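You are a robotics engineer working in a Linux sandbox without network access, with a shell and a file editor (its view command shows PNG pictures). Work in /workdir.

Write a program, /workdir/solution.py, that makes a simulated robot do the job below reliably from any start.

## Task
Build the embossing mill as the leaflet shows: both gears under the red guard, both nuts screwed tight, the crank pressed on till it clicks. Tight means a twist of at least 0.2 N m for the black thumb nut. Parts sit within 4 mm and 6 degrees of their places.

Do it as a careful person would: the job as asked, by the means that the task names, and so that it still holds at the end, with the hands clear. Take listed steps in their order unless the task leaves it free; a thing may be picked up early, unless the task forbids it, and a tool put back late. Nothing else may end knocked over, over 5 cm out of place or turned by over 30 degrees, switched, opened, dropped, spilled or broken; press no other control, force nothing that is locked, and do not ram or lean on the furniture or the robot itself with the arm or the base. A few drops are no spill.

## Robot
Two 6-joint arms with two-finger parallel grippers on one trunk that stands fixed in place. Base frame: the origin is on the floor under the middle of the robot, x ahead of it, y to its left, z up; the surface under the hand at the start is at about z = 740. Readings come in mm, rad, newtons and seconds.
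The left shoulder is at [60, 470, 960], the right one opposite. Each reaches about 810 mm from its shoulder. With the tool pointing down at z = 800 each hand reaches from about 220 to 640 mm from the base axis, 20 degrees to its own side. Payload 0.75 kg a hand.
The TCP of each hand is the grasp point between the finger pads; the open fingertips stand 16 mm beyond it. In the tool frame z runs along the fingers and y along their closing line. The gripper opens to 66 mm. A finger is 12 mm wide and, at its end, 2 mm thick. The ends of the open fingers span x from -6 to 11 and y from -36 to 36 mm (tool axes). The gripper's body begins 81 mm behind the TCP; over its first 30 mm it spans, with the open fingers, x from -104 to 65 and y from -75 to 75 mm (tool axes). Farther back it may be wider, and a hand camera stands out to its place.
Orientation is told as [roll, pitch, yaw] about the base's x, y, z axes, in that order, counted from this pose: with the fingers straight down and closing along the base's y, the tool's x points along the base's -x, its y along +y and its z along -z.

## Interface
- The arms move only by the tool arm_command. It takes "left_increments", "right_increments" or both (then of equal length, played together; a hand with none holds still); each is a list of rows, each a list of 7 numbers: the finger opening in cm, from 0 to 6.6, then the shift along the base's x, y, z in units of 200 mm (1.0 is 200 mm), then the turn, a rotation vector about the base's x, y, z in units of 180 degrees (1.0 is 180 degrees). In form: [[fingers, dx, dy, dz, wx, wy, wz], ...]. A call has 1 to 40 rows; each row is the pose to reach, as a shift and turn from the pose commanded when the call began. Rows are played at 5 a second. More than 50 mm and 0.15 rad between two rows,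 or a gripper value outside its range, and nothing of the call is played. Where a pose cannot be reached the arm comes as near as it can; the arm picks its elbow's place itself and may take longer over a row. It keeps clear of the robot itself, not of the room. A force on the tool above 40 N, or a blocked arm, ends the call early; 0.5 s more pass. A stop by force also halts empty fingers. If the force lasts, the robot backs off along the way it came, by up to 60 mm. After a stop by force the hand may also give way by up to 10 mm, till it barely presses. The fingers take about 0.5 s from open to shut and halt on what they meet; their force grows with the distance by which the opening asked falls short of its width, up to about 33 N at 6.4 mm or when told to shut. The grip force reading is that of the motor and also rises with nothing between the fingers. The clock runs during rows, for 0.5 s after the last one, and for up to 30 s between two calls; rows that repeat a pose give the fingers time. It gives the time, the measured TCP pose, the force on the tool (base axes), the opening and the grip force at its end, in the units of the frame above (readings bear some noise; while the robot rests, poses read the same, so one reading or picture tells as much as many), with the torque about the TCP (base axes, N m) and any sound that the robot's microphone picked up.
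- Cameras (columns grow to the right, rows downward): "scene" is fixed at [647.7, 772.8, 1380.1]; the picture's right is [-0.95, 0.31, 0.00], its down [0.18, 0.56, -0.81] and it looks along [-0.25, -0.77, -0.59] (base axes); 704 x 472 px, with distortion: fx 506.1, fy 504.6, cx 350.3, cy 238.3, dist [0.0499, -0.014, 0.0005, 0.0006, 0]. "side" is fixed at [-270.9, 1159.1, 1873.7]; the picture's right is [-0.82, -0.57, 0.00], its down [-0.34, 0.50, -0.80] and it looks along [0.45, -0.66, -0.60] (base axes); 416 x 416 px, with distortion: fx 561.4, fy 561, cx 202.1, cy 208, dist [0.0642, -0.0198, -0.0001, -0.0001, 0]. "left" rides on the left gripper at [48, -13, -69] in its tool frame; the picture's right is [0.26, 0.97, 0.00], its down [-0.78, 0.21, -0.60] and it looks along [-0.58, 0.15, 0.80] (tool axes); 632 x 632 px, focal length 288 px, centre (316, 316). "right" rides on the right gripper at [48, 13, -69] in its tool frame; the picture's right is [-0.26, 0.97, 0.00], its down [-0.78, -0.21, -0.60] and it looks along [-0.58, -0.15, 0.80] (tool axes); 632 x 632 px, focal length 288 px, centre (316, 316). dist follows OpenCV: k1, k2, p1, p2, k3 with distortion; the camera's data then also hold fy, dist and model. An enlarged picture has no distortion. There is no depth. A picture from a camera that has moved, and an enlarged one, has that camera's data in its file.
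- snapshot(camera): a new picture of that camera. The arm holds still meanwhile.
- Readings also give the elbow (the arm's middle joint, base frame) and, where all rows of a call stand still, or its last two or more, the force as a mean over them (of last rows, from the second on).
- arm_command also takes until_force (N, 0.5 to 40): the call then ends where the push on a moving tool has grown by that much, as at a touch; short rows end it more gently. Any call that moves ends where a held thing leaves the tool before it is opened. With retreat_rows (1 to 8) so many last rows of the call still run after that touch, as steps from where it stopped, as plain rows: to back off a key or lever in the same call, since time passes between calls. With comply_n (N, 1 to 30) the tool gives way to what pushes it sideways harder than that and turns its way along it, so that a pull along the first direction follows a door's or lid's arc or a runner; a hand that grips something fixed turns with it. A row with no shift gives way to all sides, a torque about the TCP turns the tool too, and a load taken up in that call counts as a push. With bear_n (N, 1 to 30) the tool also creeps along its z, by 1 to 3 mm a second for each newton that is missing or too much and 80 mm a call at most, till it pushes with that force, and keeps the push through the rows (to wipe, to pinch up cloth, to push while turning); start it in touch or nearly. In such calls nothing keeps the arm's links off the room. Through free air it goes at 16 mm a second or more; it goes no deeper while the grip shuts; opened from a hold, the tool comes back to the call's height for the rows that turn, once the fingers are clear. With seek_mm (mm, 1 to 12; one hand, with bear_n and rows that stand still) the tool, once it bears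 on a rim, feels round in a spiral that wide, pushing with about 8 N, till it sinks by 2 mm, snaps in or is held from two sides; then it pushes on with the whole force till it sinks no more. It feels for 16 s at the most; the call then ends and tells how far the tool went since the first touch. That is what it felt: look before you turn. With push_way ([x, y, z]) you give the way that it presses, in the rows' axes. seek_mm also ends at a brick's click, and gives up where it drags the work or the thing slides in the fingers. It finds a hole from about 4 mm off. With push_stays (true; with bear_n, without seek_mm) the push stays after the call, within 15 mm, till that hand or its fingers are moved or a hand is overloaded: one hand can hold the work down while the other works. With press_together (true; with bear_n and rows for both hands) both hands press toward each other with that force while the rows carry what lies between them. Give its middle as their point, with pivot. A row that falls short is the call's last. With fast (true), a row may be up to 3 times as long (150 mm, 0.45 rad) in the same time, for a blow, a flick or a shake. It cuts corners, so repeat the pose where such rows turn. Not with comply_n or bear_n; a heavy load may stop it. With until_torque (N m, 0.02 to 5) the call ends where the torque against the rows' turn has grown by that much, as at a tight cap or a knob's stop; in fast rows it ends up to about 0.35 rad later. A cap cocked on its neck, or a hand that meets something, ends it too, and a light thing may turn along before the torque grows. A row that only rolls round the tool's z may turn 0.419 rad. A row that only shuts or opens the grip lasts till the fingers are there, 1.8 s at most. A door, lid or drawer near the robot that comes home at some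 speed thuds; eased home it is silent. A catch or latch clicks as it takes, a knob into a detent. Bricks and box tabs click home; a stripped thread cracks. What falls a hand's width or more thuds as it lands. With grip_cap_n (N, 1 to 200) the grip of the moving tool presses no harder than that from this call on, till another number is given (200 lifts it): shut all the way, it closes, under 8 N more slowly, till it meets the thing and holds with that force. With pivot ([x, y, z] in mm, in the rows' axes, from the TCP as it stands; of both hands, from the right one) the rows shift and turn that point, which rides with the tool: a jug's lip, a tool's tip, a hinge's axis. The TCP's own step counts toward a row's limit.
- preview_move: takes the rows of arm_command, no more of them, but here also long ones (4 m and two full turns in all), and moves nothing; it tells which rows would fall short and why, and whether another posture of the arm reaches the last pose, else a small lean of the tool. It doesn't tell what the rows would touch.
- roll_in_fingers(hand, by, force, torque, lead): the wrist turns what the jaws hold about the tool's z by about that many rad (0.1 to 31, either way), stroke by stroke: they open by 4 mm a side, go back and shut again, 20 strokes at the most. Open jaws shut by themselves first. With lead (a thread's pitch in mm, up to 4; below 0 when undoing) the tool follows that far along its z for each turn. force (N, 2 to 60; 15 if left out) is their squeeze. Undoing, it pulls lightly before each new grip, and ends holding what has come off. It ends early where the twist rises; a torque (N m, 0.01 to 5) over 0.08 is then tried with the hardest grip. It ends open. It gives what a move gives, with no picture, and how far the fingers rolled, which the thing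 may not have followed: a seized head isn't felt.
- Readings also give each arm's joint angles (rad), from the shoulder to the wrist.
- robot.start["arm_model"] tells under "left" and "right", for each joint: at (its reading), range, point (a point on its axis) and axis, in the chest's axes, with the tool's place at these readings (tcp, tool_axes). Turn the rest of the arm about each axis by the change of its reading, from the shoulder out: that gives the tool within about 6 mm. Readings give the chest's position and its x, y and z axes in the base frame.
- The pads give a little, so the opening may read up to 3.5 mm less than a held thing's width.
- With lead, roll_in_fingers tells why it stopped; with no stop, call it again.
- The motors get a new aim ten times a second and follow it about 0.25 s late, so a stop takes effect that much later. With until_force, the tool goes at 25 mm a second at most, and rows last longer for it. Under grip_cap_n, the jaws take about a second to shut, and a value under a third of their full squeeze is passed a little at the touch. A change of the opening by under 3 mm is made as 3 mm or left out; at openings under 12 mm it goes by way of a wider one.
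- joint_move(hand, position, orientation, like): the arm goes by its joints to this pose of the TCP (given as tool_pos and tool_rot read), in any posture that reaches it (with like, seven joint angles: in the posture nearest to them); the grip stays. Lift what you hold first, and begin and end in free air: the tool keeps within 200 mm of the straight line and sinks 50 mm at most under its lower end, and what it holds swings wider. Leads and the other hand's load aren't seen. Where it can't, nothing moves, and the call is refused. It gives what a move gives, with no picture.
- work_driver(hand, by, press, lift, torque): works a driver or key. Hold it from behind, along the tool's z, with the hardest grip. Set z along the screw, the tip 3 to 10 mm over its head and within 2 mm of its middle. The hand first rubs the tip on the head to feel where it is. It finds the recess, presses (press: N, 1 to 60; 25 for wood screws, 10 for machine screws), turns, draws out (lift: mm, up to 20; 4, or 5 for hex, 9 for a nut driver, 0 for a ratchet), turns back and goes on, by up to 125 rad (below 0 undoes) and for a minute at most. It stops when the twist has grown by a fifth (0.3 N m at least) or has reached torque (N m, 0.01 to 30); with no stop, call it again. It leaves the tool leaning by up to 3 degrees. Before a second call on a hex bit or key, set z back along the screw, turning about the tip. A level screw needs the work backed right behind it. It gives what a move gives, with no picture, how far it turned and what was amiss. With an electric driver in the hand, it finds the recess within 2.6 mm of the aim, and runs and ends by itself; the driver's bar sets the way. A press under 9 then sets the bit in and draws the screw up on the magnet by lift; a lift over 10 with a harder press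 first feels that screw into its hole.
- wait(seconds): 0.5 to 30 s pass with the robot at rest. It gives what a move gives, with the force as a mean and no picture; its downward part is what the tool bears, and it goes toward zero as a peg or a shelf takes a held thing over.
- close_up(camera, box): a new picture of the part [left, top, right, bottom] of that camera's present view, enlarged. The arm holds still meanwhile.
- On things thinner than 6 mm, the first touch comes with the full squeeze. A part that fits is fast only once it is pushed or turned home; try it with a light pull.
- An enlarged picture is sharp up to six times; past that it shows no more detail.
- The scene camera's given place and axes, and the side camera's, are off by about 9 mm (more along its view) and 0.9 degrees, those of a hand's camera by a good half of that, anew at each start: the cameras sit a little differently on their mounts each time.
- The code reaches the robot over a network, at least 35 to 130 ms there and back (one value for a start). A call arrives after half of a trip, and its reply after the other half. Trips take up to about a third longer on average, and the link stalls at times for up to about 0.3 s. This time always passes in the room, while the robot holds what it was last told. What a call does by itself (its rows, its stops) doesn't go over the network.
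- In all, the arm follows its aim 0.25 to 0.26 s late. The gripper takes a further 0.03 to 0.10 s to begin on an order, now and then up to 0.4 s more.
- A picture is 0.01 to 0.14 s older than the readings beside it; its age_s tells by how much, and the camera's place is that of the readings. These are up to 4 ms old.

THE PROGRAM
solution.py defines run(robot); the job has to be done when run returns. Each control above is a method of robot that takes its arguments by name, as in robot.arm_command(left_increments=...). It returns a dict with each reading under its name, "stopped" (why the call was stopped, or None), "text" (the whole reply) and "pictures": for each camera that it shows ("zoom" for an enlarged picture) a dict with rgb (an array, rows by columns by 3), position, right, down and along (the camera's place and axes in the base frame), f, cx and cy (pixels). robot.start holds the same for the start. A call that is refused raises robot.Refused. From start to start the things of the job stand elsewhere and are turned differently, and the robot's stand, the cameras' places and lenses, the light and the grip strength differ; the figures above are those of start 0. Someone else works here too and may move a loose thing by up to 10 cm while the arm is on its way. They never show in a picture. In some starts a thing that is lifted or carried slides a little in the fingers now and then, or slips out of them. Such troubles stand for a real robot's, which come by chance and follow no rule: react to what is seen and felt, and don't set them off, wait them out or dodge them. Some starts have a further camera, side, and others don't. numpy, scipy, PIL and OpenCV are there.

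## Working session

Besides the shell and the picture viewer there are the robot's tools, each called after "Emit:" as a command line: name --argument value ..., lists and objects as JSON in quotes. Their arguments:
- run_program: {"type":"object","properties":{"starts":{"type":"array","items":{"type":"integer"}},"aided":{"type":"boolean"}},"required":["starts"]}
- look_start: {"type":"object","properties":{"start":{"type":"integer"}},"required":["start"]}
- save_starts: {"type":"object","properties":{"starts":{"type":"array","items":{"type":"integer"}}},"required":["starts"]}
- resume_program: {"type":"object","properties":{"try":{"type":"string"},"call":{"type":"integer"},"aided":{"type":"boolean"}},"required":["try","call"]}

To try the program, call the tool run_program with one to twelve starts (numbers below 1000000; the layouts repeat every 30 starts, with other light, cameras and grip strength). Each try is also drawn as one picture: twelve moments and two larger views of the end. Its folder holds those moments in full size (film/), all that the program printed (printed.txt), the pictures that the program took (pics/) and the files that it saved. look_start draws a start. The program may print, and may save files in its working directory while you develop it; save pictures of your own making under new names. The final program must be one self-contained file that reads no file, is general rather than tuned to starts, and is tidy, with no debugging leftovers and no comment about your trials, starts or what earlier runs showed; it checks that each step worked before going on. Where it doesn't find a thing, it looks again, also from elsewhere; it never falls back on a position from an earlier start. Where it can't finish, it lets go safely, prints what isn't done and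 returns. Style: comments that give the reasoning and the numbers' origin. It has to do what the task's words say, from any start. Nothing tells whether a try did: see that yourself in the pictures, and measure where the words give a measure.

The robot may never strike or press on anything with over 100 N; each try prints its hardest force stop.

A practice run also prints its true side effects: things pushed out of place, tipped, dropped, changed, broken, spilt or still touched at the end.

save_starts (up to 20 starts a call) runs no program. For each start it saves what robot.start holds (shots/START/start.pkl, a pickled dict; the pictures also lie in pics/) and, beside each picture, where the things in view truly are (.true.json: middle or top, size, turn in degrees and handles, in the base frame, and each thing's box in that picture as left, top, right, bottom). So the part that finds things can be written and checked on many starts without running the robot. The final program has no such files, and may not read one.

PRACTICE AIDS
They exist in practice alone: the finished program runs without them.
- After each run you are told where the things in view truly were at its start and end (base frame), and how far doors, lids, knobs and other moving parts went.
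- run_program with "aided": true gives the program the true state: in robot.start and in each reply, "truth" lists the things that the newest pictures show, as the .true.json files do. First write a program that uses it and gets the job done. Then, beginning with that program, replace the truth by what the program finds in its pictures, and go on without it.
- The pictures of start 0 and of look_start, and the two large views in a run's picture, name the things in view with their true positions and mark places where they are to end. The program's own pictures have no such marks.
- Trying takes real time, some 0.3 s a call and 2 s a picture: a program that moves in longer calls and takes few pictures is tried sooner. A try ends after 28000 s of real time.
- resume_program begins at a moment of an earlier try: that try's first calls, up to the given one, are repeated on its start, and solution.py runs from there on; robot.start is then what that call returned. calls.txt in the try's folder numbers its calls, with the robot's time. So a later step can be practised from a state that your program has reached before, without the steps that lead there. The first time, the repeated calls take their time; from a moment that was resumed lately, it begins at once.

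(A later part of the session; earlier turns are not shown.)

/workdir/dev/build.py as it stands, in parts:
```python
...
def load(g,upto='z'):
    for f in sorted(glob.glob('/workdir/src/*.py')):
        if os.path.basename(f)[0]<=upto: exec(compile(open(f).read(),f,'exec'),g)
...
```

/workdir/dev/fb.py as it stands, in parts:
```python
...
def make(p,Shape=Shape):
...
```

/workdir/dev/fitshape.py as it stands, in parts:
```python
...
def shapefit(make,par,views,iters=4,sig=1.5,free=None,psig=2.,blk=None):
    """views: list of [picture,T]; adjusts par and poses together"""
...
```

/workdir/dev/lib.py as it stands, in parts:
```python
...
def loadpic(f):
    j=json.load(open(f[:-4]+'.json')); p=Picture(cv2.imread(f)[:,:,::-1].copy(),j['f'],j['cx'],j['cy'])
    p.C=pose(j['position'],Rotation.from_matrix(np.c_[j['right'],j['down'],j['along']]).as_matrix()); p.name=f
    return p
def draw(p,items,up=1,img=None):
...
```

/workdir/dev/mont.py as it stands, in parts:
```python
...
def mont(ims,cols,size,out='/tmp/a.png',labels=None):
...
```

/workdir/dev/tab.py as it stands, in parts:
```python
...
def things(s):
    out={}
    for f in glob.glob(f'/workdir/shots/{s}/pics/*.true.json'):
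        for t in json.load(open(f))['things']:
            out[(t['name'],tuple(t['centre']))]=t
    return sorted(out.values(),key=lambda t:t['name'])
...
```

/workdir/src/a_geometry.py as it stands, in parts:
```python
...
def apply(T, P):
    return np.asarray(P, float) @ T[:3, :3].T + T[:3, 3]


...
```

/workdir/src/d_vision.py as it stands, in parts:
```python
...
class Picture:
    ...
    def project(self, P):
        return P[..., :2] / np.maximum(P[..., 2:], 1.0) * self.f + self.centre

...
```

```bash
cd /workdir; cat src/a_geometry.py src/b_shapes.py src/d_vision.py
```

```text
import itertools

import cv2
import numpy as np
from scipy.spatial.transform import Rotation

cv2.setNumThreads(1)

# ----------------------------------------------------------------------------------------
# Poses. All lengths are mm, all angles rad. A pose is a 4 x 4 matrix; a small change of a
# pose is six numbers (shift, then turn about the pose's own origin) in the outer frame's axes.
# ----------------------------------------------------------------------------------------

DEG = np.pi / 180
TABLE_Z = 740.0
UP = np.array([0.0, 0.0, 1.0])


def rot_x(a):
    c, s = np.cos(a), np.sin(a)
    return np.array([[1, 0, 0], [0, c, -s], [0, s, c]])


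def rot_y(a):
    c, s = np.cos(a), np.sin(a)
    return np.array([[c, 0, s], [0, 1, 0], [-s, 0, c]])


def rot_z(a):
    c, s = np.cos(a), np.sin(a)
    return np.array([[c, -s, 0], [s, c, 0], [0, 0, 1]])


def rot_exp(w):
    return cv2.Rodrigues(np.asarray(w, float))[0]


def rot_log(R):
    return Rotation.from_matrix(R).as_rotvec()


def pose(p=(0, 0, 0), R=None):
    T = np.eye(4)
    T[:3, 3] = p
    if R is not None:
        T[:3, :3] = R
    return T


def inv(T):
    return pose(-T[:3, :3].T @ T[:3, 3], T[:3, :3].T)


def apply(T, P):
    return np.asarray(P, float) @ T[:3, :3].T + T[:3, 3]


def nudge(T, d):
    return pose(T[:3, 3] + d[:3], rot_exp(d[3:]) @ T[:3, :3])


def shifted(T, d):
    return pose(T[:3, 3] + d, T[:3, :3])


def change(A, B):
    """The six numbers that take pose A to pose B."""
    return np.r_[B[:3, 3] - A[:3, 3], rot_log(B[:3, :3] @ A[:3, :3].T)]


def norm(v):
    return float(np.linalg.norm(v))


def unit(v):
    v = np.asarray(v, float)
    return v / np.maximum(np.linalg.norm(v, axis=-1, keepdims=True), 1e-12)


def skew(v):
    return np.array([[0, -v[2], v[1]], [v[2], 0, -v[0]], [-v[1], v[0], 0]])


def wrap(a):
    return (a + np.pi) % (2 * np.pi) - np.pi


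def spread(mm, deg):
    """Covariance of a pose from standard deviations (one number or one for each axis)."""
    return np.diag(np.r_[np.broadcast_to(mm, 3), np.broadcast_to(deg, 3) * DEG] ** 2)


def carry(arm):
    """Maps a small change of one pose to that of a pose fixed to it, `arm` away."""
    A = np.eye(6)
    A[:3, 3:] = -skew(arm)
    return A


def turned(R):
    """Maps a small change of a pose into axes turned by R."""
    return np.kron(np.eye(2), R)
# ----------------------------------------------------------------------------------------
# Shapes. A thing is a union of convex solids less some convex cuts. The same shape gives the
# edges that are looked for in pictures, hides what lies behind it, and keeps the hands away.
# ----------------------------------------------------------------------------------------

class Solid:
    """The convex body between two matching polygons."""

    def __init__(self, first, second, edges=True):
        self.corners = np.vstack([first, second]).astype(float)
        self.edges = edges
        a, b = np.split(self.corners, 2)
        a2, b2 = np.roll(a, -1, 0), np.roll(b, -1, 0)
        normals = unit(np.vstack([np.cross(b2 - a, b - a2), np.cross(a, a2).sum(0), np.cross(b, b2).sum(0)]))
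        middles = np.vstack([(a + a2 + b + b2) / 4, a.mean(0), b.mean(0)])
        self.normals = normals * np.sign(((middles - self.corners.mean(0)) * normals).sum(1))[:, None]
        self.offsets = (self.corners @ self.normals.T).max(0)

    def edge_list(self):
        """(corner, corner, face, face) for each edge."""
        k = len(self.corners) // 2
        for i in range(k):
            j = (i + 1) % k
            yield from ((i, j, i, k), (k + i, k + j, i, k + 1), (j, k + j, i, j))


def prism(outline, axis, low, high, edges=True):
    """The outline, given in the two other axes in rising order, drawn out along `axis`."""
    outline = np.asarray(outline, float)
    return Solid(np.insert(outline, axis, low, 1), np.insert(outline, axis, high, 1), edges)


def box(x, y, z, edges=True):
    return prism([(x[0], y[0]), (x[1], y[0]), (x[1], y[1]), (x[0], y[1])], 2, *z, edges)


def circle(r, centre=(0, 0), sides=24, first=0.0, last=None):
    if last is None:
        a = np.arange(sides) * 2 * np.pi / sides
    else:
        a = np.linspace(first, last, sides + 1)
    return np.c_[np.cos(a), np.sin(a)] * r + centre


def cone(r_low, r_high, axis, low, high, centre=(0, 0), sides=24):
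    return Solid(np.insert(circle(r_low, centre, sides), axis, low, 1),
                 np.insert(circle(r_high, centre, sides), axis, high, 1))


def rounded(x, y, r):
    corners = ((x[1] - r, y[1] - r), (x[0] + r, y[1] - r), (x[0] + r, y[0] + r), (x[1] - r, y[0] + r))
    return np.vstack([circle(r, c, 4, i * np.pi / 2, (i + 1) * np.pi / 2) for i, c in enumerate(corners)])


class Shape:
    def __init__(self, solids, cuts=(), step=2.5):
        self.solids, self.cuts = list(solids), list(cuts)
        bodies = self.solids + self.cuts
        self.normals = np.vstack([s.normals for s in bodies]).astype(np.float32)
        self.offsets = np.concatenate([s.offsets for s in bodies]).astype(np.float32)
        self.starts = np.cumsum([0] + [len(s.offsets) for s in bodies])[:-1]
        self.corners = np.vstack([s.corners for s in self.solids])
        self.low, self.high = self.corners.min(0), self.corners.max(0)
        self.middle = (self.low + self.high) / 2
        self.radius = np.linalg.norm(self.corners - self.middle, axis=1).max()
        self._sample_edges(bodies, step)
        self._sample_skin()

    def distance(self, P):
        """How far points lie outside the shape (below 0: inside); too small off its corners."""
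        d = np.maximum.reduceat(self.normals @ P.T.astype(np.float32) - self.offsets[:, None], self.starts)
        n = len(self.solids)
        out = d[:n].min(0)
        return np.maximum(out, -d[n:].min(0)) if self.cuts else out

    def hides(self, P, eye, grow=0.0):
        """Which of the points cannot be seen from `eye` for this shape, made `grow` thicker."""
        at = self.normals @ P.T.astype(np.float32) - self.offsets[:, None] - np.float32(grow)
        rate = self.normals @ (eye - P).T.astype(np.float32)
        rate[rate == 0] = 1e-9
        t = -at / rate
        enter = np.maximum.reduceat(np.where(rate < 0, t, 0), self.starts).clip(0, None)
        leave = np.minimum.reduceat(np.where(rate > 0, t, 1), self.starts).clip(None, 1)
        n = len(self.solids)
        hit = enter[:n] < leave[:n]
        for c in range(n, len(self.starts)):
            hit &= ~((enter[c] <= enter[:n] + 1e-3) & (leave[c] >= leave[:n] - 1e-3))
        return hit.any(0)

    def _sample_edges(self, bodies, step):
        ends, share, faces = [], [], []
        first = 0
        for body in bodies:
            owed = 0.5
            for i, j, f, g in body.edge_list() if body.edges else ():
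                length = norm(body.corners[i] - body.corners[j]) / step
                n = int(length + owed) if length < 1 else round(length)
                owed = (length + owed) % 1 if length < 1 else owed
                for k in range(n):
                    ends.append((first + i, first + j))
                    share.append((k + 0.5) / n)
                    faces.append((body.normals[f], body.normals[g]))
            first += len(body.corners)
        ends, share = np.array(ends, int).reshape(-1, 2), np.array(share)[:, None]
        faces = np.array(faces).reshape(-1, 2, 3)
        corners = np.vstack([s.corners for s in bodies])
        a, b = corners[ends[:, 0]], corners[ends[:, 1]]
        P, along = a + (b - a) * share, unit(b - a)
        # A small ring round each sample tells a real edge from a seam between two solids.
        angle = (np.arange(16) + 0.37) * np.pi / 8
        ring = (faces[:, 0, None] * np.cos(angle)[:, None]
                + np.cross(along, faces[:, 0])[:, None] * np.sin(angle)[:, None])
        free = np.array([self.distance(P + 0.3 * ring[:, k]) > 0 for k in range(16)]).T
        count = free.sum(1)
        smooth = (faces[:, 0] * faces[:, 1]).sum(1) > np.cos(32 * DEG)
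        keep = np.where(smooth, count >= 8, (count >= 2) & (count <= 14) & (abs(count - 8) >= 2))
        self.points, self.along, self.faces = P[keep], along[keep], faces[keep]
        self.smooth, self.convex = smooth[keep], count[keep] > 8
        self.outward = unit((ring * free[..., None]).sum(1))[keep]
        self.ends, self.share = ends[keep], share[keep]

    def _sample_skin(self):
        """Points on the surface, about 5 mm apart, for tests of clearance."""
        P = [self.corners]
        for body in self.solids:
            a, b = np.split(body.corners, 2)
            k = len(a)
            for i in range(k):
                j = (i + 1) % k
                quads = [(a[i], a[j], b[i], b[j])] + [(e[i], e[j], e.mean(0), e.mean(0)) for e in (a, b)]
                for p, q, r, s in quads:
                    u = np.linspace(0, 1, int(max(norm(q - p), norm(s - r)) / 4) + 2)[:, None, None]
                    v = np.linspace(0, 1, int(max(norm(r - p), norm(s - q)) / 4) + 2)[None, :, None]
                    P.append(((p + (q - p) * u) * (1 - v) + (r + (s - r) * u) * v).reshape(-1, 3))
        P = np.vstack(P)
        P = P[np.sort(np.unique(np.floor(P / 5 + 0.13), axis=0, return_index=True)[1])]
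        self.skin = P[np.abs(self.distance(P)) < 0.3]

    def visible_edges(self, eye):
        """Indices of the edge samples that show from `eye` (in the shape's own frame)."""
        facing = np.einsum('nkd,nd->nk', self.faces, eye - self.points) > 0
        index = np.flatnonzero(np.where(self.smooth, facing[:, 0] != facing[:, 1], True))
        return index[~self.hides(self.points[index] + 0.25 * self.outward[index], eye)]
# ----------------------------------------------------------------------------------------
# Pictures: fitting the edges of a shape to one picture. Poses here are in the camera's frame
# (x to the picture's right, y down, z along the view).
# ----------------------------------------------------------------------------------------

class Picture:
    """An undistorted picture with its lens data."""

    def __init__(self, rgb, f, cx, cy):
        self.rgb, self.f = rgb, float(f)
        self.centre = np.array([cx, cy]) - 0.5      # the given centre counts from a pixel's corner
        self.size = np.array(rgb.shape[1::-1])
        self._levels = {}

    def level(self, shrink):
        """The picture made smaller, in logarithms so that edges in dark parts count as well."""
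        if shrink not in self._levels:
            image = self.rgb.astype(np.float32)
            if shrink > 1:
                image = cv2.resize(image, None, fx=1 / shrink, fy=1 / shrink, interpolation=cv2.INTER_AREA)
            self._levels[shrink] = np.log(cv2.GaussianBlur(image, (0, 0), 0.8 if shrink == 1 else 0.5) + 25)
        return self._levels[shrink]

    def project(self, P):
        return P[..., :2] / np.maximum(P[..., 2:], 1.0) * self.f + self.centre

    def rays(self, uv):
        uv = (np.asarray(uv, float) - self.centre) / self.f
        return np.concatenate([uv, np.ones_like(uv[..., :1])], -1)

    def holds(self, uv, border=0):
        return ((uv >= border) & (uv <= self.size - 1 - border)).all(-1)

    def edge_strength(self, uv, normal, reach, shrink):
        """Colour change across each edge sample, at -reach to +reach small pixels from it."""
        steps = np.arange(-reach - 1, reach + 2)[None, :, None]
        line = ((uv + 0.5) / shrink - 0.5)[:, None] + normal[:, None] * steps
        side = (normal[:, ::-1] * (1.5, -1.5))[:, None]
        image = self.level(shrink)
        rows = [cv2.remap(image, (line + k * side).astype(np.float32), None, cv2.INTER_LINEAR,
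                          borderMode=cv2.BORDER_REPLICATE) for k in (-1, 0, 1)]
        mean = sum(rows) / 3
        across = np.linalg.norm(mean[:, 2:] - mean[:, :-2], axis=2) / 2
        lengthwise = np.linalg.norm(rows[2] - rows[0], axis=2)[:, 1:-1] / 3
        return across, lengthwise


def outline(shape, T, picture, blockers=()):
    """The edge samples in view: indices, points in the camera's frame, pixels and normals."""
    index = shape.visible_edges(inv(T)[:3, 3])
    P = apply(T, shape.points[index])
    keep = (P[:, 2] > 15) & picture.holds(picture.project(P), 3)
    for other, place, grow in blockers:
        if keep.any():
            back = inv(place)
            keep[keep] = ~other.hides(apply(back, P[keep]), back[:3, 3], grow)
    along = shape.along[index] @ T[:3, :3].T
    flat = along[:, :2] - P[:, :2] / P[:, 2:] * along[:, 2:]
    keep &= np.linalg.norm(flat, axis=1) > 0.2
    P, flat = P[keep], unit(flat[keep])
    return index[keep], P, picture.project(P), flat[:, ::-1] * (1, -1)


def edge_candidates(picture, uv, normal, reach, shrink):
    """The three clearest edges near each sample: offsets in pixels, and how sure each is."""
    across, lengthwise = picture.edge_strength(uv, normal, reach, shrink)
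    left, mid, right = across[:, :-2], across[:, 1:-1], across[:, 2:]
    # 0.03 is the log change per pixel of wood grain and soft shadows; real edges are well above.
    sure = (mid ** 2 - 2 * lengthwise[:, 1:-1] ** 2).clip(0, None) / (mid ** 2 + 0.03 ** 2)
    sure = np.where((mid >= left) & (mid > right), sure * (0.6 + 0.4 * mid / (mid.max(1, keepdims=True) + 1e-9)), 0)
    offset = np.arange(-reach + 1, reach) + ((left - right) / np.minimum(2 * (left - 2 * mid + right), -1e-9)).clip(-1, 1)
    best = np.argsort(-sure, axis=1)[:, :3]
    return np.take_along_axis(offset, best, 1) * shrink, np.take_along_axis(sure, best, 1)


class Fit:
    """A pose found in a picture: `info` is what the picture alone tells (inverse covariance)."""

    def __init__(self, T, info, score, count):
        self.T, self.info, self.score, self.count = T, info, score, count


def fit_edges(shape, T, picture, prior, cov, blockers=(), reach_mm=3.0):
    """Moves the shape from T till its edges lie on the picture's, held lightly to `prior`."""
    scale = picture.f / max(apply(T, shape.middle)[2], 30.0)
    held = np.linalg.inv(cov)
    finest = max(1.0, 0.12 * scale)
    sigma = max(reach_mm * scale / 2, finest)
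    fit = Fit(T, np.zeros((6, 6)), 0.0, 0)
    last = 0
    while last < 2:
        last += sigma <= finest
        shrink = 4 if sigma > 10 else 2 if sigma > 4 or scale > 9 else 1
        index, P, uv, normal = outline(shape, T, picture, blockers)
        if len(index) < 8:
            return Fit(T, np.zeros((6, 6)), 0.0, 0)
        offset, sure = edge_candidates(picture, uv, normal, int(2.5 * sigma / shrink) + 3, shrink)
        push = np.c_[normal, -(normal * P[:, :2]).sum(1) / P[:, 2]] * (picture.f / P[:, 2:])
        J = np.c_[push, np.cross(P - T[:3, 3], push)]
        start, d = change(prior, T), np.zeros(6)
        for _ in range(4):
            miss = offset - (J @ d)[:, None]
            near = sure * np.exp(-0.5 * (miss / sigma) ** 2)
            weight = near * near.max(1, keepdims=True) / (near.sum(1, keepdims=True) + 1e-9)
            # Neighbouring samples err alike, so each counts as a third of one.
            weight = weight / (3 * sigma ** 2)
            info = (J * weight.sum(1)[:, None]).T @ J
            d = np.linalg.solve(info + held, J.T @ (weight * offset).sum(1) - held @ start)
        T = nudge(T, d)
        fit = Fit(T, info, float(near.max(1).mean()), len(index))
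        sigma = max(sigma * 0.6, finest)
    return fit


class EdgeMap:
    """For each pixel of a part of a picture, how well an edge of each of 12 directions fits."""

    def __init__(self, picture, centre, half, shrink):
        self.shrink = shrink
        n = int(half / shrink) + 1
        self.corner = np.round((centre + 0.5) / shrink - 0.5).astype(int) - n
        M = np.float32([[1, 0, -self.corner[0]], [0, 1, -self.corner[1]]])
        image = cv2.warpAffine(picture.level(shrink), M, (2 * n + 1, 2 * n + 1), borderMode=cv2.BORDER_REPLICATE)
        gx, gy = (cv2.Scharr(image, -1, *d) / 32 for d in ((1, 0), (0, 1)))
        xx, yy, xy = (gx * gx).sum(2), (gy * gy).sum(2), (gx * gy).sum(2)
        angle = np.arctan2(2 * xy, xx - yy)
        energy = np.hypot(xx - yy, 2 * xy)
        crest = energy / (cv2.dilate(energy, np.ones((3, 3))) + 1e-9)
        strength = energy / (energy + 0.045 ** 2) * crest
        self.maps = np.empty((12,) + energy.shape, np.float32)
        for k in range(12):
            match = strength * np.exp(5 * (np.cos(angle - k * np.pi / 6) - 1))
            self.maps[k] = cv2.GaussianBlur(cv2.dilate(match, np.ones((2, 2))), (0, 0), 0.8)
        self.maps -= 0.5 * self.maps.mean(0)

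    def scan(self, uv, normal, reach):
        """Mean fit of the samples for every shift up to `reach` small pixels."""
        cell = np.round((uv + 0.5) / self.shrink).astype(int) - self.corner - reach
        turn = np.round(np.arctan2(normal[:, 1], normal[:, 0]) * 12 / np.pi).astype(int) % 12
        windows = np.lib.stride_tricks.sliding_window_view(self.maps, (2 * reach + 1,) * 2, (1, 2))
        ok = ((cell >= 0) & (cell < windows.shape[1])).all(1)
        return windows[turn[ok], cell[ok, 1], cell[ok, 0]].sum(0) / max(len(uv), 1)


def search(shape, guesses, picture, reach_mm, blockers=(), keep=3):
    """Slides each guessed pose over the picture; gives the best few as (match, pose)."""
    middle = np.mean([apply(T, shape.middle) for T in guesses], 0)
    scale = picture.f / max(middle[2], 30.0)
    # The shape is matched at about 25 to 50 small pixels from its middle to its rim.
    shrink = int(np.clip(round(scale * min(shape.radius / 24, 1.6)), 1, 8))
    reach = int(reach_mm * scale / shrink) + 1
    edges = EdgeMap(picture, picture.project(middle), min((1.5 * shape.radius + reach_mm + 8) * scale, 900), shrink)
    found = []
    for T in guesses:
        _, _, uv, normal = outline(shape, T, picture, blockers)
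        if len(uv) < 8:
            continue
        thin = slice(None, None, len(uv) // 130 + 1)
        match = edges.scan(uv[thin], normal[thin], reach)
        v, u = np.unravel_index(match.argmax(), match.shape)
        at = apply(T, shape.middle)
        R = rot_exp(np.cross(unit(at), unit(picture.rays(picture.project(at) + np.array([u - reach, v - reach]) * shrink))))
        found.append((float(match[v, u]), pose(R=R) @ T))
    return sorted(found, key=lambda m: -m[0])[:keep]
```

```bash
cd /workdir; cat dev/lib.py dev/kin.py dev/fitshape.py dev/fb.py dev/build.py; cat solution.py
```

```text
import os
os.environ['OPENBLAS_NUM_THREADS']='1'
import sys,json,pickle,glob,time
sys.path.insert(0,'/workdir/dev')
import build; build.load(globals())
from mont import mont
from tab import things
np.set_printoptions(suppress=True,linewidth=200,precision=2)
def loadpic(f):
    j=json.load(open(f[:-4]+'.json')); p=Picture(cv2.imread(f)[:,:,::-1].copy(),j['f'],j['cx'],j['cy'])
    p.C=pose(j['position'],Rotation.from_matrix(np.c_[j['right'],j['down'],j['along']]).as_matrix()); p.name=f
    return p
def draw(p,items,up=1,img=None):
    img=cv2.resize(np.ascontiguousarray(p.rgb[:,:,::-1]),None,fx=up,fy=up) if img is None else img
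    for it in items:
        shape,T=it[:2]; bl=it[2] if len(it)>2 else (); col=it[3] if len(it)>3 else (0,255,0)
        _,_,uv,n=outline(shape,T,p,bl)
        for a,b in zip((uv+.5)*up-.5,n):
            t=np.array([b[1],-b[0]])*1.5*up
            cv2.line(img,tuple(np.round((a-t)*16).astype(int)),tuple(np.round((a+t)*16).astype(int)),col,1,cv2.LINE_AA,4)
    return img
import numpy as np
from scipy.spatial.transform import Rotation as Rot
R0=np.diag([-1.,1,-1])
def pose(p,R):
    T=np.eye(4);T[:3,:3]=R;T[:3,3]=p;return T
def read(r,h): return pose(r[h+'_tool_pos'],Rot.from_euler('xyz',r[h+'_tool_rot']).as_matrix()@R0)
J=[0,1,3,4,5,6]
def rv(v): return Rot.from_rotvec(v).as_matrix()
class Arm:
    def __init__(s,start,h):
        m=start['arm_model'][h]
        s.at=np.array(m['at'])[J]; s.pt=np.array(m['point'])[J]+[0,0,960]; a=np.array(m['axis'])[J]; s.ax=a/np.linalg.norm(a,axis=1)[:,None]
        s.rng=np.array(m['range'])[J]
        s.T=pose(np.array(m['tcp'])+[0,0,960],Rot.from_matrix(np.array(m['tool_axes']).T).as_matrix())
    def fk(s,q,jac=False):
        T=np.eye(4);A=[];P=[]
        for i in range(6):
            A.append(T[:3,:3]@s.ax[i]);P.append(T[:3,:3]@s.pt[i]+T[:3,3])
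            R=rv(s.ax[i]*(q[i]-s.at[i])); T=T@pose(s.pt[i]-R@s.pt[i],R)
        T=T@s.T
        if jac: return T,np.array([np.r_[np.cross(a,T[:3,3]-p),a] for a,p in zip(A,P)]).T
        return T
    def ik(s,T,q):
        q=np.array(q,float)
        for i in range(20):
            C,Jm=s.fk(q,True)
            e=np.r_[T[:3,3]-C[:3,3],Rot.from_matrix(T[:3,:3]@C[:3,:3].T).as_rotvec()]
            q+=np.linalg.solve(Jm,e)
        return q

def rx(a): c,s=np.cos(a),np.sin(a); return np.array([[1,0,0],[0,c,-s],[0,s,c]])
def ry(a): c,s=np.cos(a),np.sin(a); return np.array([[c,0,s],[0,1,0],[-s,0,c]])
def rz(a): c,s=np.cos(a),np.sin(a); return np.array([[c,-s,0],[s,c,0],[0,0,1]])
def logr(R): return Rot.from_matrix(R).as_rotvec()
def lookat(h,target,dist,az,el,roll=0):
    """tool pose whose camera looks at target; az = direction of view, el below horizontal"""
    s=1 if h=='left' else -1
    al=np.array([-48,13*s,69.]);al/=np.linalg.norm(al); ri=np.array([13*s,48,0.]);ri/=np.linalg.norm(ri)
    C=pose([48,-13*s,-69],np.c_[ri,np.cross(al,ri),al])
    a=np.array([np.cos(az)*np.cos(el),np.sin(az)*np.cos(el),-np.sin(el)]); r=np.array([-np.sin(az),np.cos(az),0])
    return pose(np.array(target)-a*dist,np.c_[r,np.cross(a,r),a])@np.linalg.inv(C)
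SH={'left':np.array([60,470,960.]),'right':np.array([60,-470,960.])}
SG={'left':-1,'right':1}
LO=np.array([-3.054,-1.815,0.035,-3.054,-1.833,-3.054]);HI=np.array([3.054,1.222,3.107,3.054,2.199,3.054])
def fk(h,q):
    s=SG[h];R1=rz(s*q[0]);R2=R1@ry(q[1]);R3=R2@ry(q[2]);R=R3@rz(s*q[3])@ry(q[4])@rz(s*q[5])
    return pose(SH[h]+R2@[59.5,0,300]+R3[:,2]*300+R[:,2]*199.8,R)
def ik(h,T):
    s=SG[h];w=T[:3,3]-T[:3,2]*199.8-SH[h];a=np.arctan2(w[1],w[0]);r=np.hypot(w[0],w[1]);L=np.hypot(59.5,300);o=np.arctan2(59.5,300)
    c=(w@w-L*L-300**2)/(2*L*300)
    if abs(c)>1: return None
    b=np.arccos(c);q2=np.arctan2(r,w[2])-np.arctan2(300*np.sin(b),L+300*np.cos(b))-o;q3=b+o
    M=(rz(a)@ry(q2+q3)).T@T[:3,:3]
    q=np.array([s*a,q2,q3,s*np.arctan2(M[1,2],M[0,2]),np.arccos(M[2,2]),s*np.arctan2(M[2,1],-M[2,0])])
    return q if (q>LO).all() and (q<HI).all() else None
from lib import *
def shapefit(make,par,views,iters=4,sig=1.5,free=None,psig=2.,blk=None):
    """views: list of [picture,T]; adjusts par and poses together"""
    names=[k for k in par if free is None or k in free]; p0=dict(par)
    for it in range(iters):
        S=make(par); allc=lambda s:np.vstack([b.corners for b in s])
        c0=allc(S.solids+S.cuts); D=[]
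        class Lite:
            def __init__(s,a,b=(),**k): s.b=list(a)+list(b)
        for k in names:
            q=dict(par); q[k]+=.01; dc=(allc(make(q,Lite).b)-c0)/.01
            D.append(dc[S.ends[:,0]]*(1-S.share)+dc[S.ends[:,1]]*S.share)
        D=np.array(D); n=len(names); H=np.eye(n)/psig**2; g=np.array([p0[k]-par[k] for k in names])/psig**2; back=[]; sc=[]
        for v in views:
            p,T=v[:2]; bl=v[2] if len(v)>2 else ()
            f=fit_edges(S,T,p,T,spread(10,5),bl,reach_mm=sig); T=v[1]=f.T; sc.append(f.score)
            idx,P,uv,nr=outline(S,T,p,bl); s=max(1.2,sig*.5*p.f/P[:,2].mean())
            off,sure=edge_candidates(p,uv,nr,int(2.5*s)+3,1)
            near=sure*np.exp(-.5*(off/s)**2); k=near.argmax(1); w=near.max(1); r=off[np.arange(len(k)),k]
            push=np.c_[nr,-(nr*P[:,:2]).sum(1)/P[:,2]]*(p.f/P[:,2:]); Jp=np.c_[push,np.cross(P-T[:3,3],push)]
            Js=np.einsum('knd,nd->nk',D[:,idx],push@T[:3,:3]); w=w/4
            A=(Jp*w[:,None]).T@Jp+np.linalg.inv(spread(10,5)); B=(Jp*w[:,None]).T@Js; Ai=np.linalg.inv(A); b=Jp.T@(w*r)
            H+=(Js*w[:,None]).T@Js-B.T@Ai@B; g+=Js.T@(w*r)-B.T@Ai@b; back.append((Ai,B,b))
        d=np.linalg.solve(H,g)
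        for k,x in zip(names,d): par[k]+=x
        for v,(Ai,B,b) in zip(views,back): v[1]=nudge(v[1],Ai@(b-B@d))
    print('sig',sig,'score',np.array(sc)); print({k:round(float(par[k]),2) for k in names})
    return make(par)
from fitshape import *
par=dict(x0=-84,H=16,r=10,pin=37,pout=51,yi=11.3,yo=23,top=98,wall=32,fl=36,fy=32,sx=10.5,sy0=43,sy1=57,g0=-75,g1=-55,gy=25.5,stud=116,pinz=106,sr=3,pr=3,px=44,py=17)
def make(p,Shape=Shape):
    globals().update({'_'+k:v for k,v in p.items()})
    S=[prism(rounded((_x0,_x0+148),(-72,72),_r),2,0,_H)];C=[box((_g0,_g1),(-_gy,_gy),(4,_H))]
    for s in(1,-1):
        x=sorted((s*_pin,s*_pout))
        S.append(prism([(-_fy,_H),(_fy,_H),(_yo,_fl),(-_yo,_fl)],0,*x))
        C.append(box((-_sx,_sx),sorted((s*_sy0,s*_sy1)),(4,_H)))
        C.append(box(x,(-_yi,_yi),(_wall,_top)))
        for t in(1,-1):
            S.append(box(x,sorted((t*_yi,t*_yo)),(_fl,_top)))
            S.append(cone(_sr,_sr,2,_top,_stud,(s*_px,t*_py),12) if s==t else cone(_pr,_pr*.7,2,_top,_pinz,(s*_px,t*_py),12))
    return Shape(S,C,step=3)
if __name__=='__main__':
    S=make(par); B=pose([406,3,740],rot_z(57*DEG))@pose([10,0,0]); views=[]
    for f in sorted(glob.glob('/workdir/runs/008_start8/pics/*zoom.png')):
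        p=loadpic(f); T=inv(p.C)@B; t=time.time()
        m=search(S,[nudge(T,np.r_[0,0,z,0,0,a*DEG]) for a in(-4,0,4) for z in(-10,0,10)],p,30)
        fs=[fit_edges(S,T,p,T,spread(10,5),reach_mm=5) for _,T in m]; f=max(fs,key=lambda f:f.score); views.append([p,f.T]); print(round(m[0][0],2),round(f.score,2),round(time.time()-t,2),end=' | ')
    mont([draw(p,[(S,T)]) for p,T in views[::3]],2,632)
    pickle.dump([(p.name,T) for p,T in views],open('/tmp/bv.pkl','wb'))
import glob,os,sys
def source(upto='z'):
    return '\n\n'.join(open(f).read() for f in sorted(glob.glob('/workdir/src/*.py')) if os.path.basename(f)[0]<=upto)
def load(g,upto='z'):
    for f in sorted(glob.glob('/workdir/src/*.py')):
        if os.path.basename(f)[0]<=upto: exec(compile(open(f).read(),f,'exec'),g)
if __name__=='__main__':
    s=source()
    if len(sys.argv)>1: s+='\n\n'+open(sys.argv[1]).read()
    open('/workdir/solution.py','w').write(s); compile(s,'solution.py','exec')
import numpy as np, cv2, time, os, pickle, sys
sys.path.insert(0,'/workdir/dev')
from kin import *
def run(robot):
    h='left';cmd={}
    def base(r): 
        t=[t for t in robot.snapshot(camera='scene')['truth'] if 'base' in t['name']][0]; return t['centre'],t['yaw'],t['tilt']
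    c,yaw,_=base(0); B=pose([c[0],c[1],740],rz(np.radians(yaw)))
    p=(B@[52,17,88,1])[:3]; R=rz(np.radians(yaw-90))@R0
    robot.joint_move(hand='right',position=[300,-350,1020],orientation=[0,0,0])
    robot.joint_move(hand=h,position=list(p+[0,0,90]),orientation=[0,0,np.radians(yaw-90)]); cmd[h]=pose(p+[0,0,90],R)
    def go(T,g,n=None,hold=0,**k):
        C=cmd[h]; d=T[:3,3]-C[:3,3]; w=logr(T[:3,:3]@C[:3,:3].T)
        n=n or int(max(np.linalg.norm(d)/20,np.linalg.norm(w)/.08))+1
        rows=[[g,*(d*i/n/200),*(w*i/n/np.pi)] for i in range(1,n+1)]; rows+=rows[-1:]*hold
        r=robot.arm_command(**{h+'_increments':rows},**k); cmd[h]=T.copy()
        print(np.round(read(r,h)[:3,3]-T[:3,3],1),r[h+'_wrist_force'],r[h+'_wrist_torque'],r[h+'_finger_gap'],r['stopped'],base(r))
    go(pose(p,R),4); robot.snapshot(camera=h)
    go(pose(p,R),0,hold=3); robot.snapshot(camera=h)
    go(pose(p+[-30,30,0],R),0)
    R2=rz(.6)@R
    go(pose(p+[-30,30,0],R2),0)
    go(pose(p+[-80,-30,0],R2),0)
    go(pose(p+[-80,-30,30],R2),0)
    go(pose(p+[-80,-30,60],R2),0)
    go(pose(p+[-80,-30,0],R2),0)
    go(pose(p+[-80,-30,0],R2),4,hold=2)
    go(pose(p+[-80,-30,100],R2),4)
```

View /workdir/start0/pics/000_scene.png

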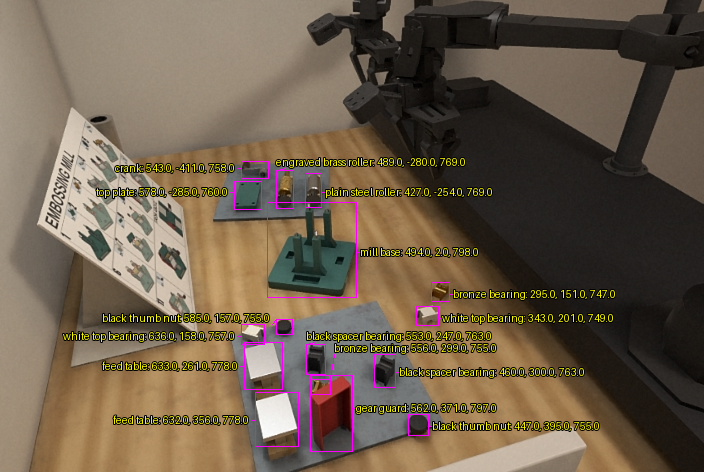

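```bash
cd /workdir; cat dev/tab.py dev/mont.py; ls runs runs/008_start8 runs/008_start8/pics | head -80; python3 -c "
import sys; sys.path.insert(0,'dev')
from tab import things
for t in things(0): print(t)
"
```

```text
import json,glob,pickle,collections
def things(s):
    out={}
    for f in glob.glob(f'/workdir/shots/{s}/pics/*.true.json'):
        for t in json.load(open(f))['things']:
            out[(t['name'],tuple(t['centre']))]=t
    return sorted(out.values(),key=lambda t:t['name'])
if __name__=='__main__':
    by=collections.defaultdict(list)
    keys=set()
    for s in range(30):
        for t in things(s):
            by[t['name']].append((s,t)); keys|=set(t)
    print(keys)
    for n,l in by.items():
        print(n,l[0][1]['size'],len(l))
        print('  '+' | '.join(f"{s}:{int(t['centre'][0])},{int(t['centre'][1])},{int(t['centre'][2])} y{int(t['yaw'])}"+(f" t{t['tilt']}" if t['tilt'] else '') for s,t in l))
    for s in range(30):
        d=pickle.load(open(f'/workdir/shots/{s}/start.pkl','rb'))
        print(s,d['left_tool_pos'],d['left_tool_rot'],d['right_tool_pos'],d['right_tool_rot'],d['chest position'],list(d['pictures']))
import cv2,numpy as np,sys,glob
def mont(ims,cols,size,out='/tmp/a.png',labels=None):
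    o=[]
    for k,i in enumerate(ims):
        if isinstance(i,str): lab=i.split('/')[-1][:-4]; i=cv2.imread(i)
        else: lab=str(k)
        if labels: lab=labels[k]
        s=size/max(i.shape[:2]); i=cv2.resize(i,None,fx=s,fy=s,interpolation=cv2.INTER_AREA)
        i=cv2.copyMakeBorder(i,0,size-i.shape[0],0,size-i.shape[1],0); cv2.putText(i,lab,(3,15),0,.5,(0,255,255),1); o.append(i)
    while len(o)%cols: o.append(np.zeros_like(o[0]))
    cv2.imwrite(out,np.vstack([np.hstack(o[k:k+cols]) for k in range(0,len(o),cols)]))
if __name__=='__main__': mont(sys.argv[3:],int(sys.argv[1]),int(sys.argv[2]))
runs:
003_start0
004_start12
005_start0
006_start0
006_start1
006_start2
006_start4
007_start0
007_start11
007_start2
007_start20
007_start26
007_start8
008_start0
008_start11
008_start2
008_start20
008_start26
008_start8
009_start8

runs/008_start8:
calls.txt
film
film.png
log.pkl
pics
printed.txt
solution.py

runs/008_start8/pics:
000_left.json
000_left.png
000_right.json
000_right.png
000_scene.json
000_scene.png
000_side.json
000_side.png
005_zoom.json
005_zoom.png
007_zoom.json
007_zoom.png
010_zoom.json
010_zoom.png
012_zoom.json
012_zoom.png
015_zoom.json
015_zoom.png
017_zoom.json
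017_zoom.png
021_zoom.json
021_zoom.png
024_zoom.json
024_zoom.png
026_zoom.json
026_zoom.png
029_zoom.json
029_zoom.png
031_zoom.json
031_zoom.png
033_zoom.json
033_zoom.png
{'name': 'black spacer bearing', 'centre': [460.0, 300.0, 763.0], 'size': [21.0, 30.0, 31.0], 'yaw': -48.0, 'tilt': 0, 'foot_top_z': [748.0, 779.0]}
{'name': 'black spacer bearing', 'centre': [553.0, 247.0, 763.0], 'size': [21.0, 30.0, 31.0], 'yaw': 152.0, 'tilt': 0, 'foot_top_z': [748.0, 779.0], 'box': [327, 351, 353, 384]}
{'name': 'black thumb nut', 'centre': [447.0, 395.0, 755.0], 'size': [26.0, 26.0, 14.0], 'yaw': -108.0, 'tilt': 0, 'foot_top_z': [748.0, 762.0]}
{'name': 'black thumb nut', 'centre': [585.0, 157.0, 755.0], 'size': [26.0, 26.0, 14.0], 'yaw': -58.0, 'tilt': 0, 'foot_top_z': [748.0, 762.0], 'box': [266, 359, 284, 376]}
{'name': 'bronze bearing', 'centre': [295.0, 151.0, 747.0], 'size': [21.0, 30.0, 14.0], 'yaw': -53.0, 'tilt': 0, 'foot_top_z': [740.0, 754.0], 'box': [322, 131, 351, 171]}
{'name': 'bronze bearing', 'centre': [556.0, 299.0, 755.0], 'size': [21.0, 30.0, 14.0], 'yaw': 61.0, 'tilt': 0, 'foot_top_z': [748.0, 762.0], 'box': [358, 361, 383, 384]}
{'name': 'crank', 'centre': [543.0, -411.0, 758.0], 'size': [68.0, 20.0, 62.0], 'yaw': -15.0, 'tilt': 90, 'foot_top_z': [748.0, 768.0]}
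{'name': 'engraved brass roller', 'centre': [489.0, -280.0, 769.0], 'size': [30.0, 30.0, 140.0], 'yaw': 165.0, 'tilt': 90, 'foot_top_z': [752.0, 786.0]}
{'name': 'feed table', 'centre': [632.0, 356.0, 778.0], 'size': [58.0, 44.0, 60.0], 'yaw': -89.0, 'tilt': 0, 'foot_top_z': [748.0, 808.0], 'box': [368, 410, 410, 450]}
{'name': 'feed table', 'centre': [633.0, 261.0, 778.0], 'size': [58.0, 44.0, 60.0], 'yaw': -89.0, 'tilt': 0, 'foot_top_z': [748.0, 808.0], 'box': [311, 400, 357, 441]}
{'name': 'gear guard', 'centre': [562.0, 371.0, 797.0], 'size': [19.0, 50.0, 99.0], 'yaw': 109.0, 'tilt': 0, 'foot_top_z': [748.0, 847.0]}
{'name': 'mill base', 'centre': [494.0, 2.0, 798.0], 'size': [148.0, 144.0, 116.0], 'yaw': -119.0, 'tilt': 0, 'foot_top_z': [740.0, 856.0], 'box': [122, 199, 253, 359]}
{'name': 'plain steel roller', 'centre': [427.0, -254.0, 769.0], 'size': [30.0, 30.0, 122.0], 'yaw': 165.0, 'tilt': 90, 'foot_top_z': [752.0, 786.0]}
{'name': 'top plate', 'centre': [578.0, -285.0, 760.0], 'size': [108.0, 50.0, 8.0], 'yaw': -105.0, 'tilt': 0, 'foot_top_z': [756.0, 764.0]}
{'name': 'white top bearing', 'centre': [343.0, 201.0, 749.0], 'size': [21.0, 30.0, 18.0], 'yaw': -89.0, 'tilt': 0, 'foot_top_z': [740.0, 758.0], 'box': [350, 196, 379, 231]}
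{'name': 'white top bearing', 'centre': [636.0, 158.0, 757.0], 'size': [21.0, 30.0, 18.0], 'yaw': -129.0, 'tilt': 0, 'foot_top_z': [748.0, 766.0], 'box': [256, 380, 280, 403]}
```

```bash
cd /workdir/dev; cat > fb2.py <<'EOF'
from fb import *
views=[[loadpic(f),T] for f,T in pickle.load(open('/tmp/bv.pkl','rb'))]
free=[k for k in par if k not in('x0',)]
S=shapefit(make,par,views,3,2.0,free)
S=shapefit(make,par,views,3,1.0,free)
S=shapefit(make,par,views,3,.5,free)
pickle.dump((par,[(p.name,T) for p,T in views]),open('/tmp/bv2.pkl','wb'))
mont([draw(p,[(S,T)]) for p,T in views[1::3]],2,632)
EOF
ls /tmp/bv.pkl || python3 fb.py; time python3 fb2.py
```

```text
/tmp/bv.pkl
sig 2.0 score [0.67 0.67 0.73 0.72 0.71 0.69 0.77 0.7  0.76 0.77 0.76 0.76]
{'H': 16.45, 'r': 8.51, 'pin': 37.23, 'pout': 50.71, 'yi': 11.48, 'yo': 23.89, 'top': 98.59, 'wall': 35.26, 'fl': 35.08, 'fy': 33.28, 'sx': 12.05, 'sy0': 42.76, 'sy1': 56.97, 'g0': -76.12, 'g1': -56.41, 'gy': 25.29, 'stud': 115.41, 'pinz': 106.18, 'sr': 2.72, 'pr': 2.93, 'px': 43.91, 'py': 17.92}
sig 1.0 score [0.69 0.68 0.74 0.72 0.72 0.7  0.77 0.71 0.78 0.77 0.76 0.76]
{'H': 16.52, 'r': 8.44, 'pin': 37.24, 'pout': 50.72, 'yi': 11.51, 'yo': 23.9, 'top': 98.84, 'wall': 35.31, 'fl': 35.16, 'fy': 33.32, 'sx': 12.01, 'sy0': 42.82, 'sy1': 56.98, 'g0': -76.11, 'g1': -56.41, 'gy': 25.26, 'stud': 115.17, 'pinz': 106.21, 'sr': 2.77, 'pr': 2.97, 'px': 43.87, 'py': 17.97}
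sig 0.5 score [0.69 0.68 0.74 0.72 0.72 0.7  0.78 0.71 0.78 0.77 0.76 0.76]
{'H': 16.55, 'r': 8.43, 'pin': 37.24, 'pout': 50.72, 'yi': 11.52, 'yo': 23.91, 'top': 98.92, 'wall': 35.33, 'fl': 35.18, 'fy': 33.33, 'sx': 12.0, 'sy0': 42.84, 'sy1': 56.98, 'g0': -76.11, 'g1': -56.42, 'gy': 25.24, 'stud': 115.02, 'pinz': 106.26, 'sr': 2.8, 'pr': 2.96, 'px': 43.89, 'py': 17.96}
real	0m3.866s
user	0m3.787s
sys	0m0.076s
```

View /tmp/a.png

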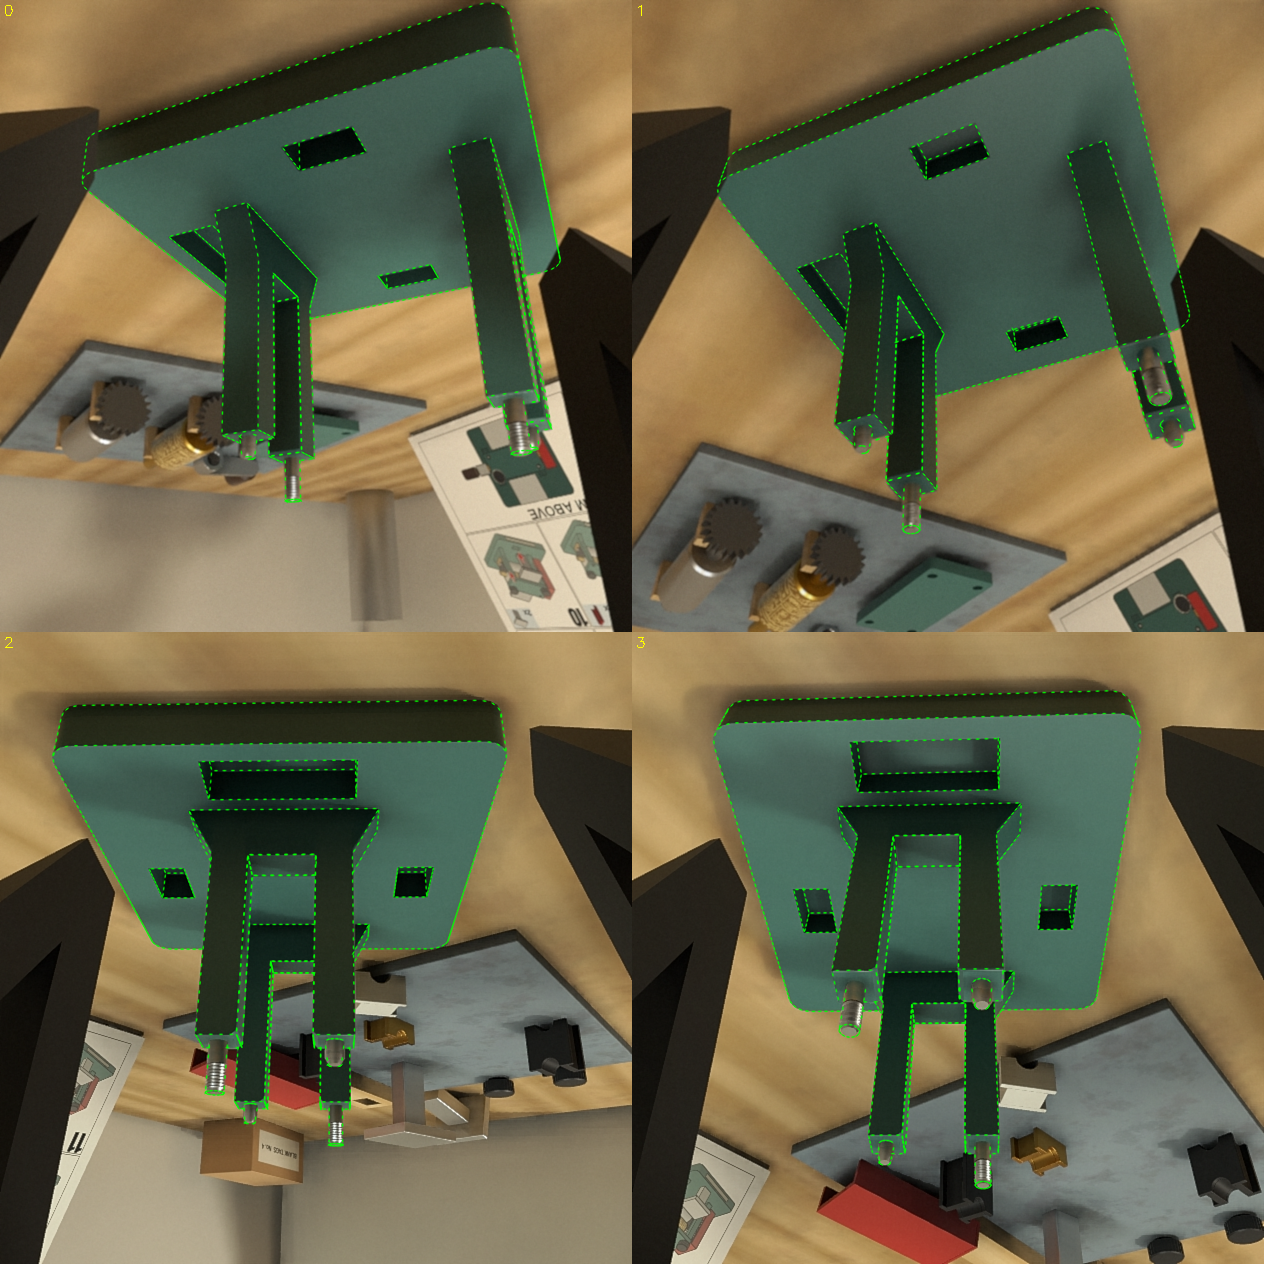

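```bash
cd /workdir/dev; cat > t1.py <<'EOF'
from fb import *
import collections
print({n:set(tuple(t['size']) for s in range(30) for t in things(s) if t['name']==n) for n in set(t['name'] for t in things(0))})
par,vs=pickle.load(open('/tmp/bv2.pkl','rb')); S=make(par)
ims=[]
for k,pt in((1,(44,17,100)),(4,(-44,0,100)),(10,(-44,0,100)),(7,(-44,0,100)),(4,(0,-50,16)),(10,(-66,0,16)),(2,(44,0,100)),(5,(44,0,100)),(11,(-44,0,100))):
    p=loadpic(vs[k][0]); T=vs[k][1]; uv=p.project(apply(T,pt)); w=int(32*p.f/apply(T,pt)[2])
    M=np.float32([[-200/w,0,200+uv[0]*200/w],[0,-200/w,200+uv[1]*200/w]])
    im=cv2.warpAffine(p.rgb[:,:,::-1],M,(400,400),flags=cv2.INTER_CUBIC); ims.append(((im/255)**.6*255).astype(np.uint8))
mont(ims,3,400)
EOF
python3 t1.py
```

```text
{'gear guard': {(19.0, 50.0, 99.0)}, 'feed table': {(58.0, 44.0, 60.0)}, 'engraved brass roller': {(30.0, 30.0, 140.0)}, 'plain steel roller': {(30.0, 30.0, 122.0)}, 'mill base': {(148.0, 144.0, 116.0)}, 'white top bearing': {(21.0, 30.0, 18.0)}, 'bronze bearing': {(21.0, 30.0, 14.0)}, 'black thumb nut': {(26.0, 26.0, 14.0)}, 'black spacer bearing': {(21.0, 30.0, 31.0)}, 'crank': {(68.0, 20.0, 62.0)}, 'top plate': {(108.0, 50.0, 8.0)}}
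```

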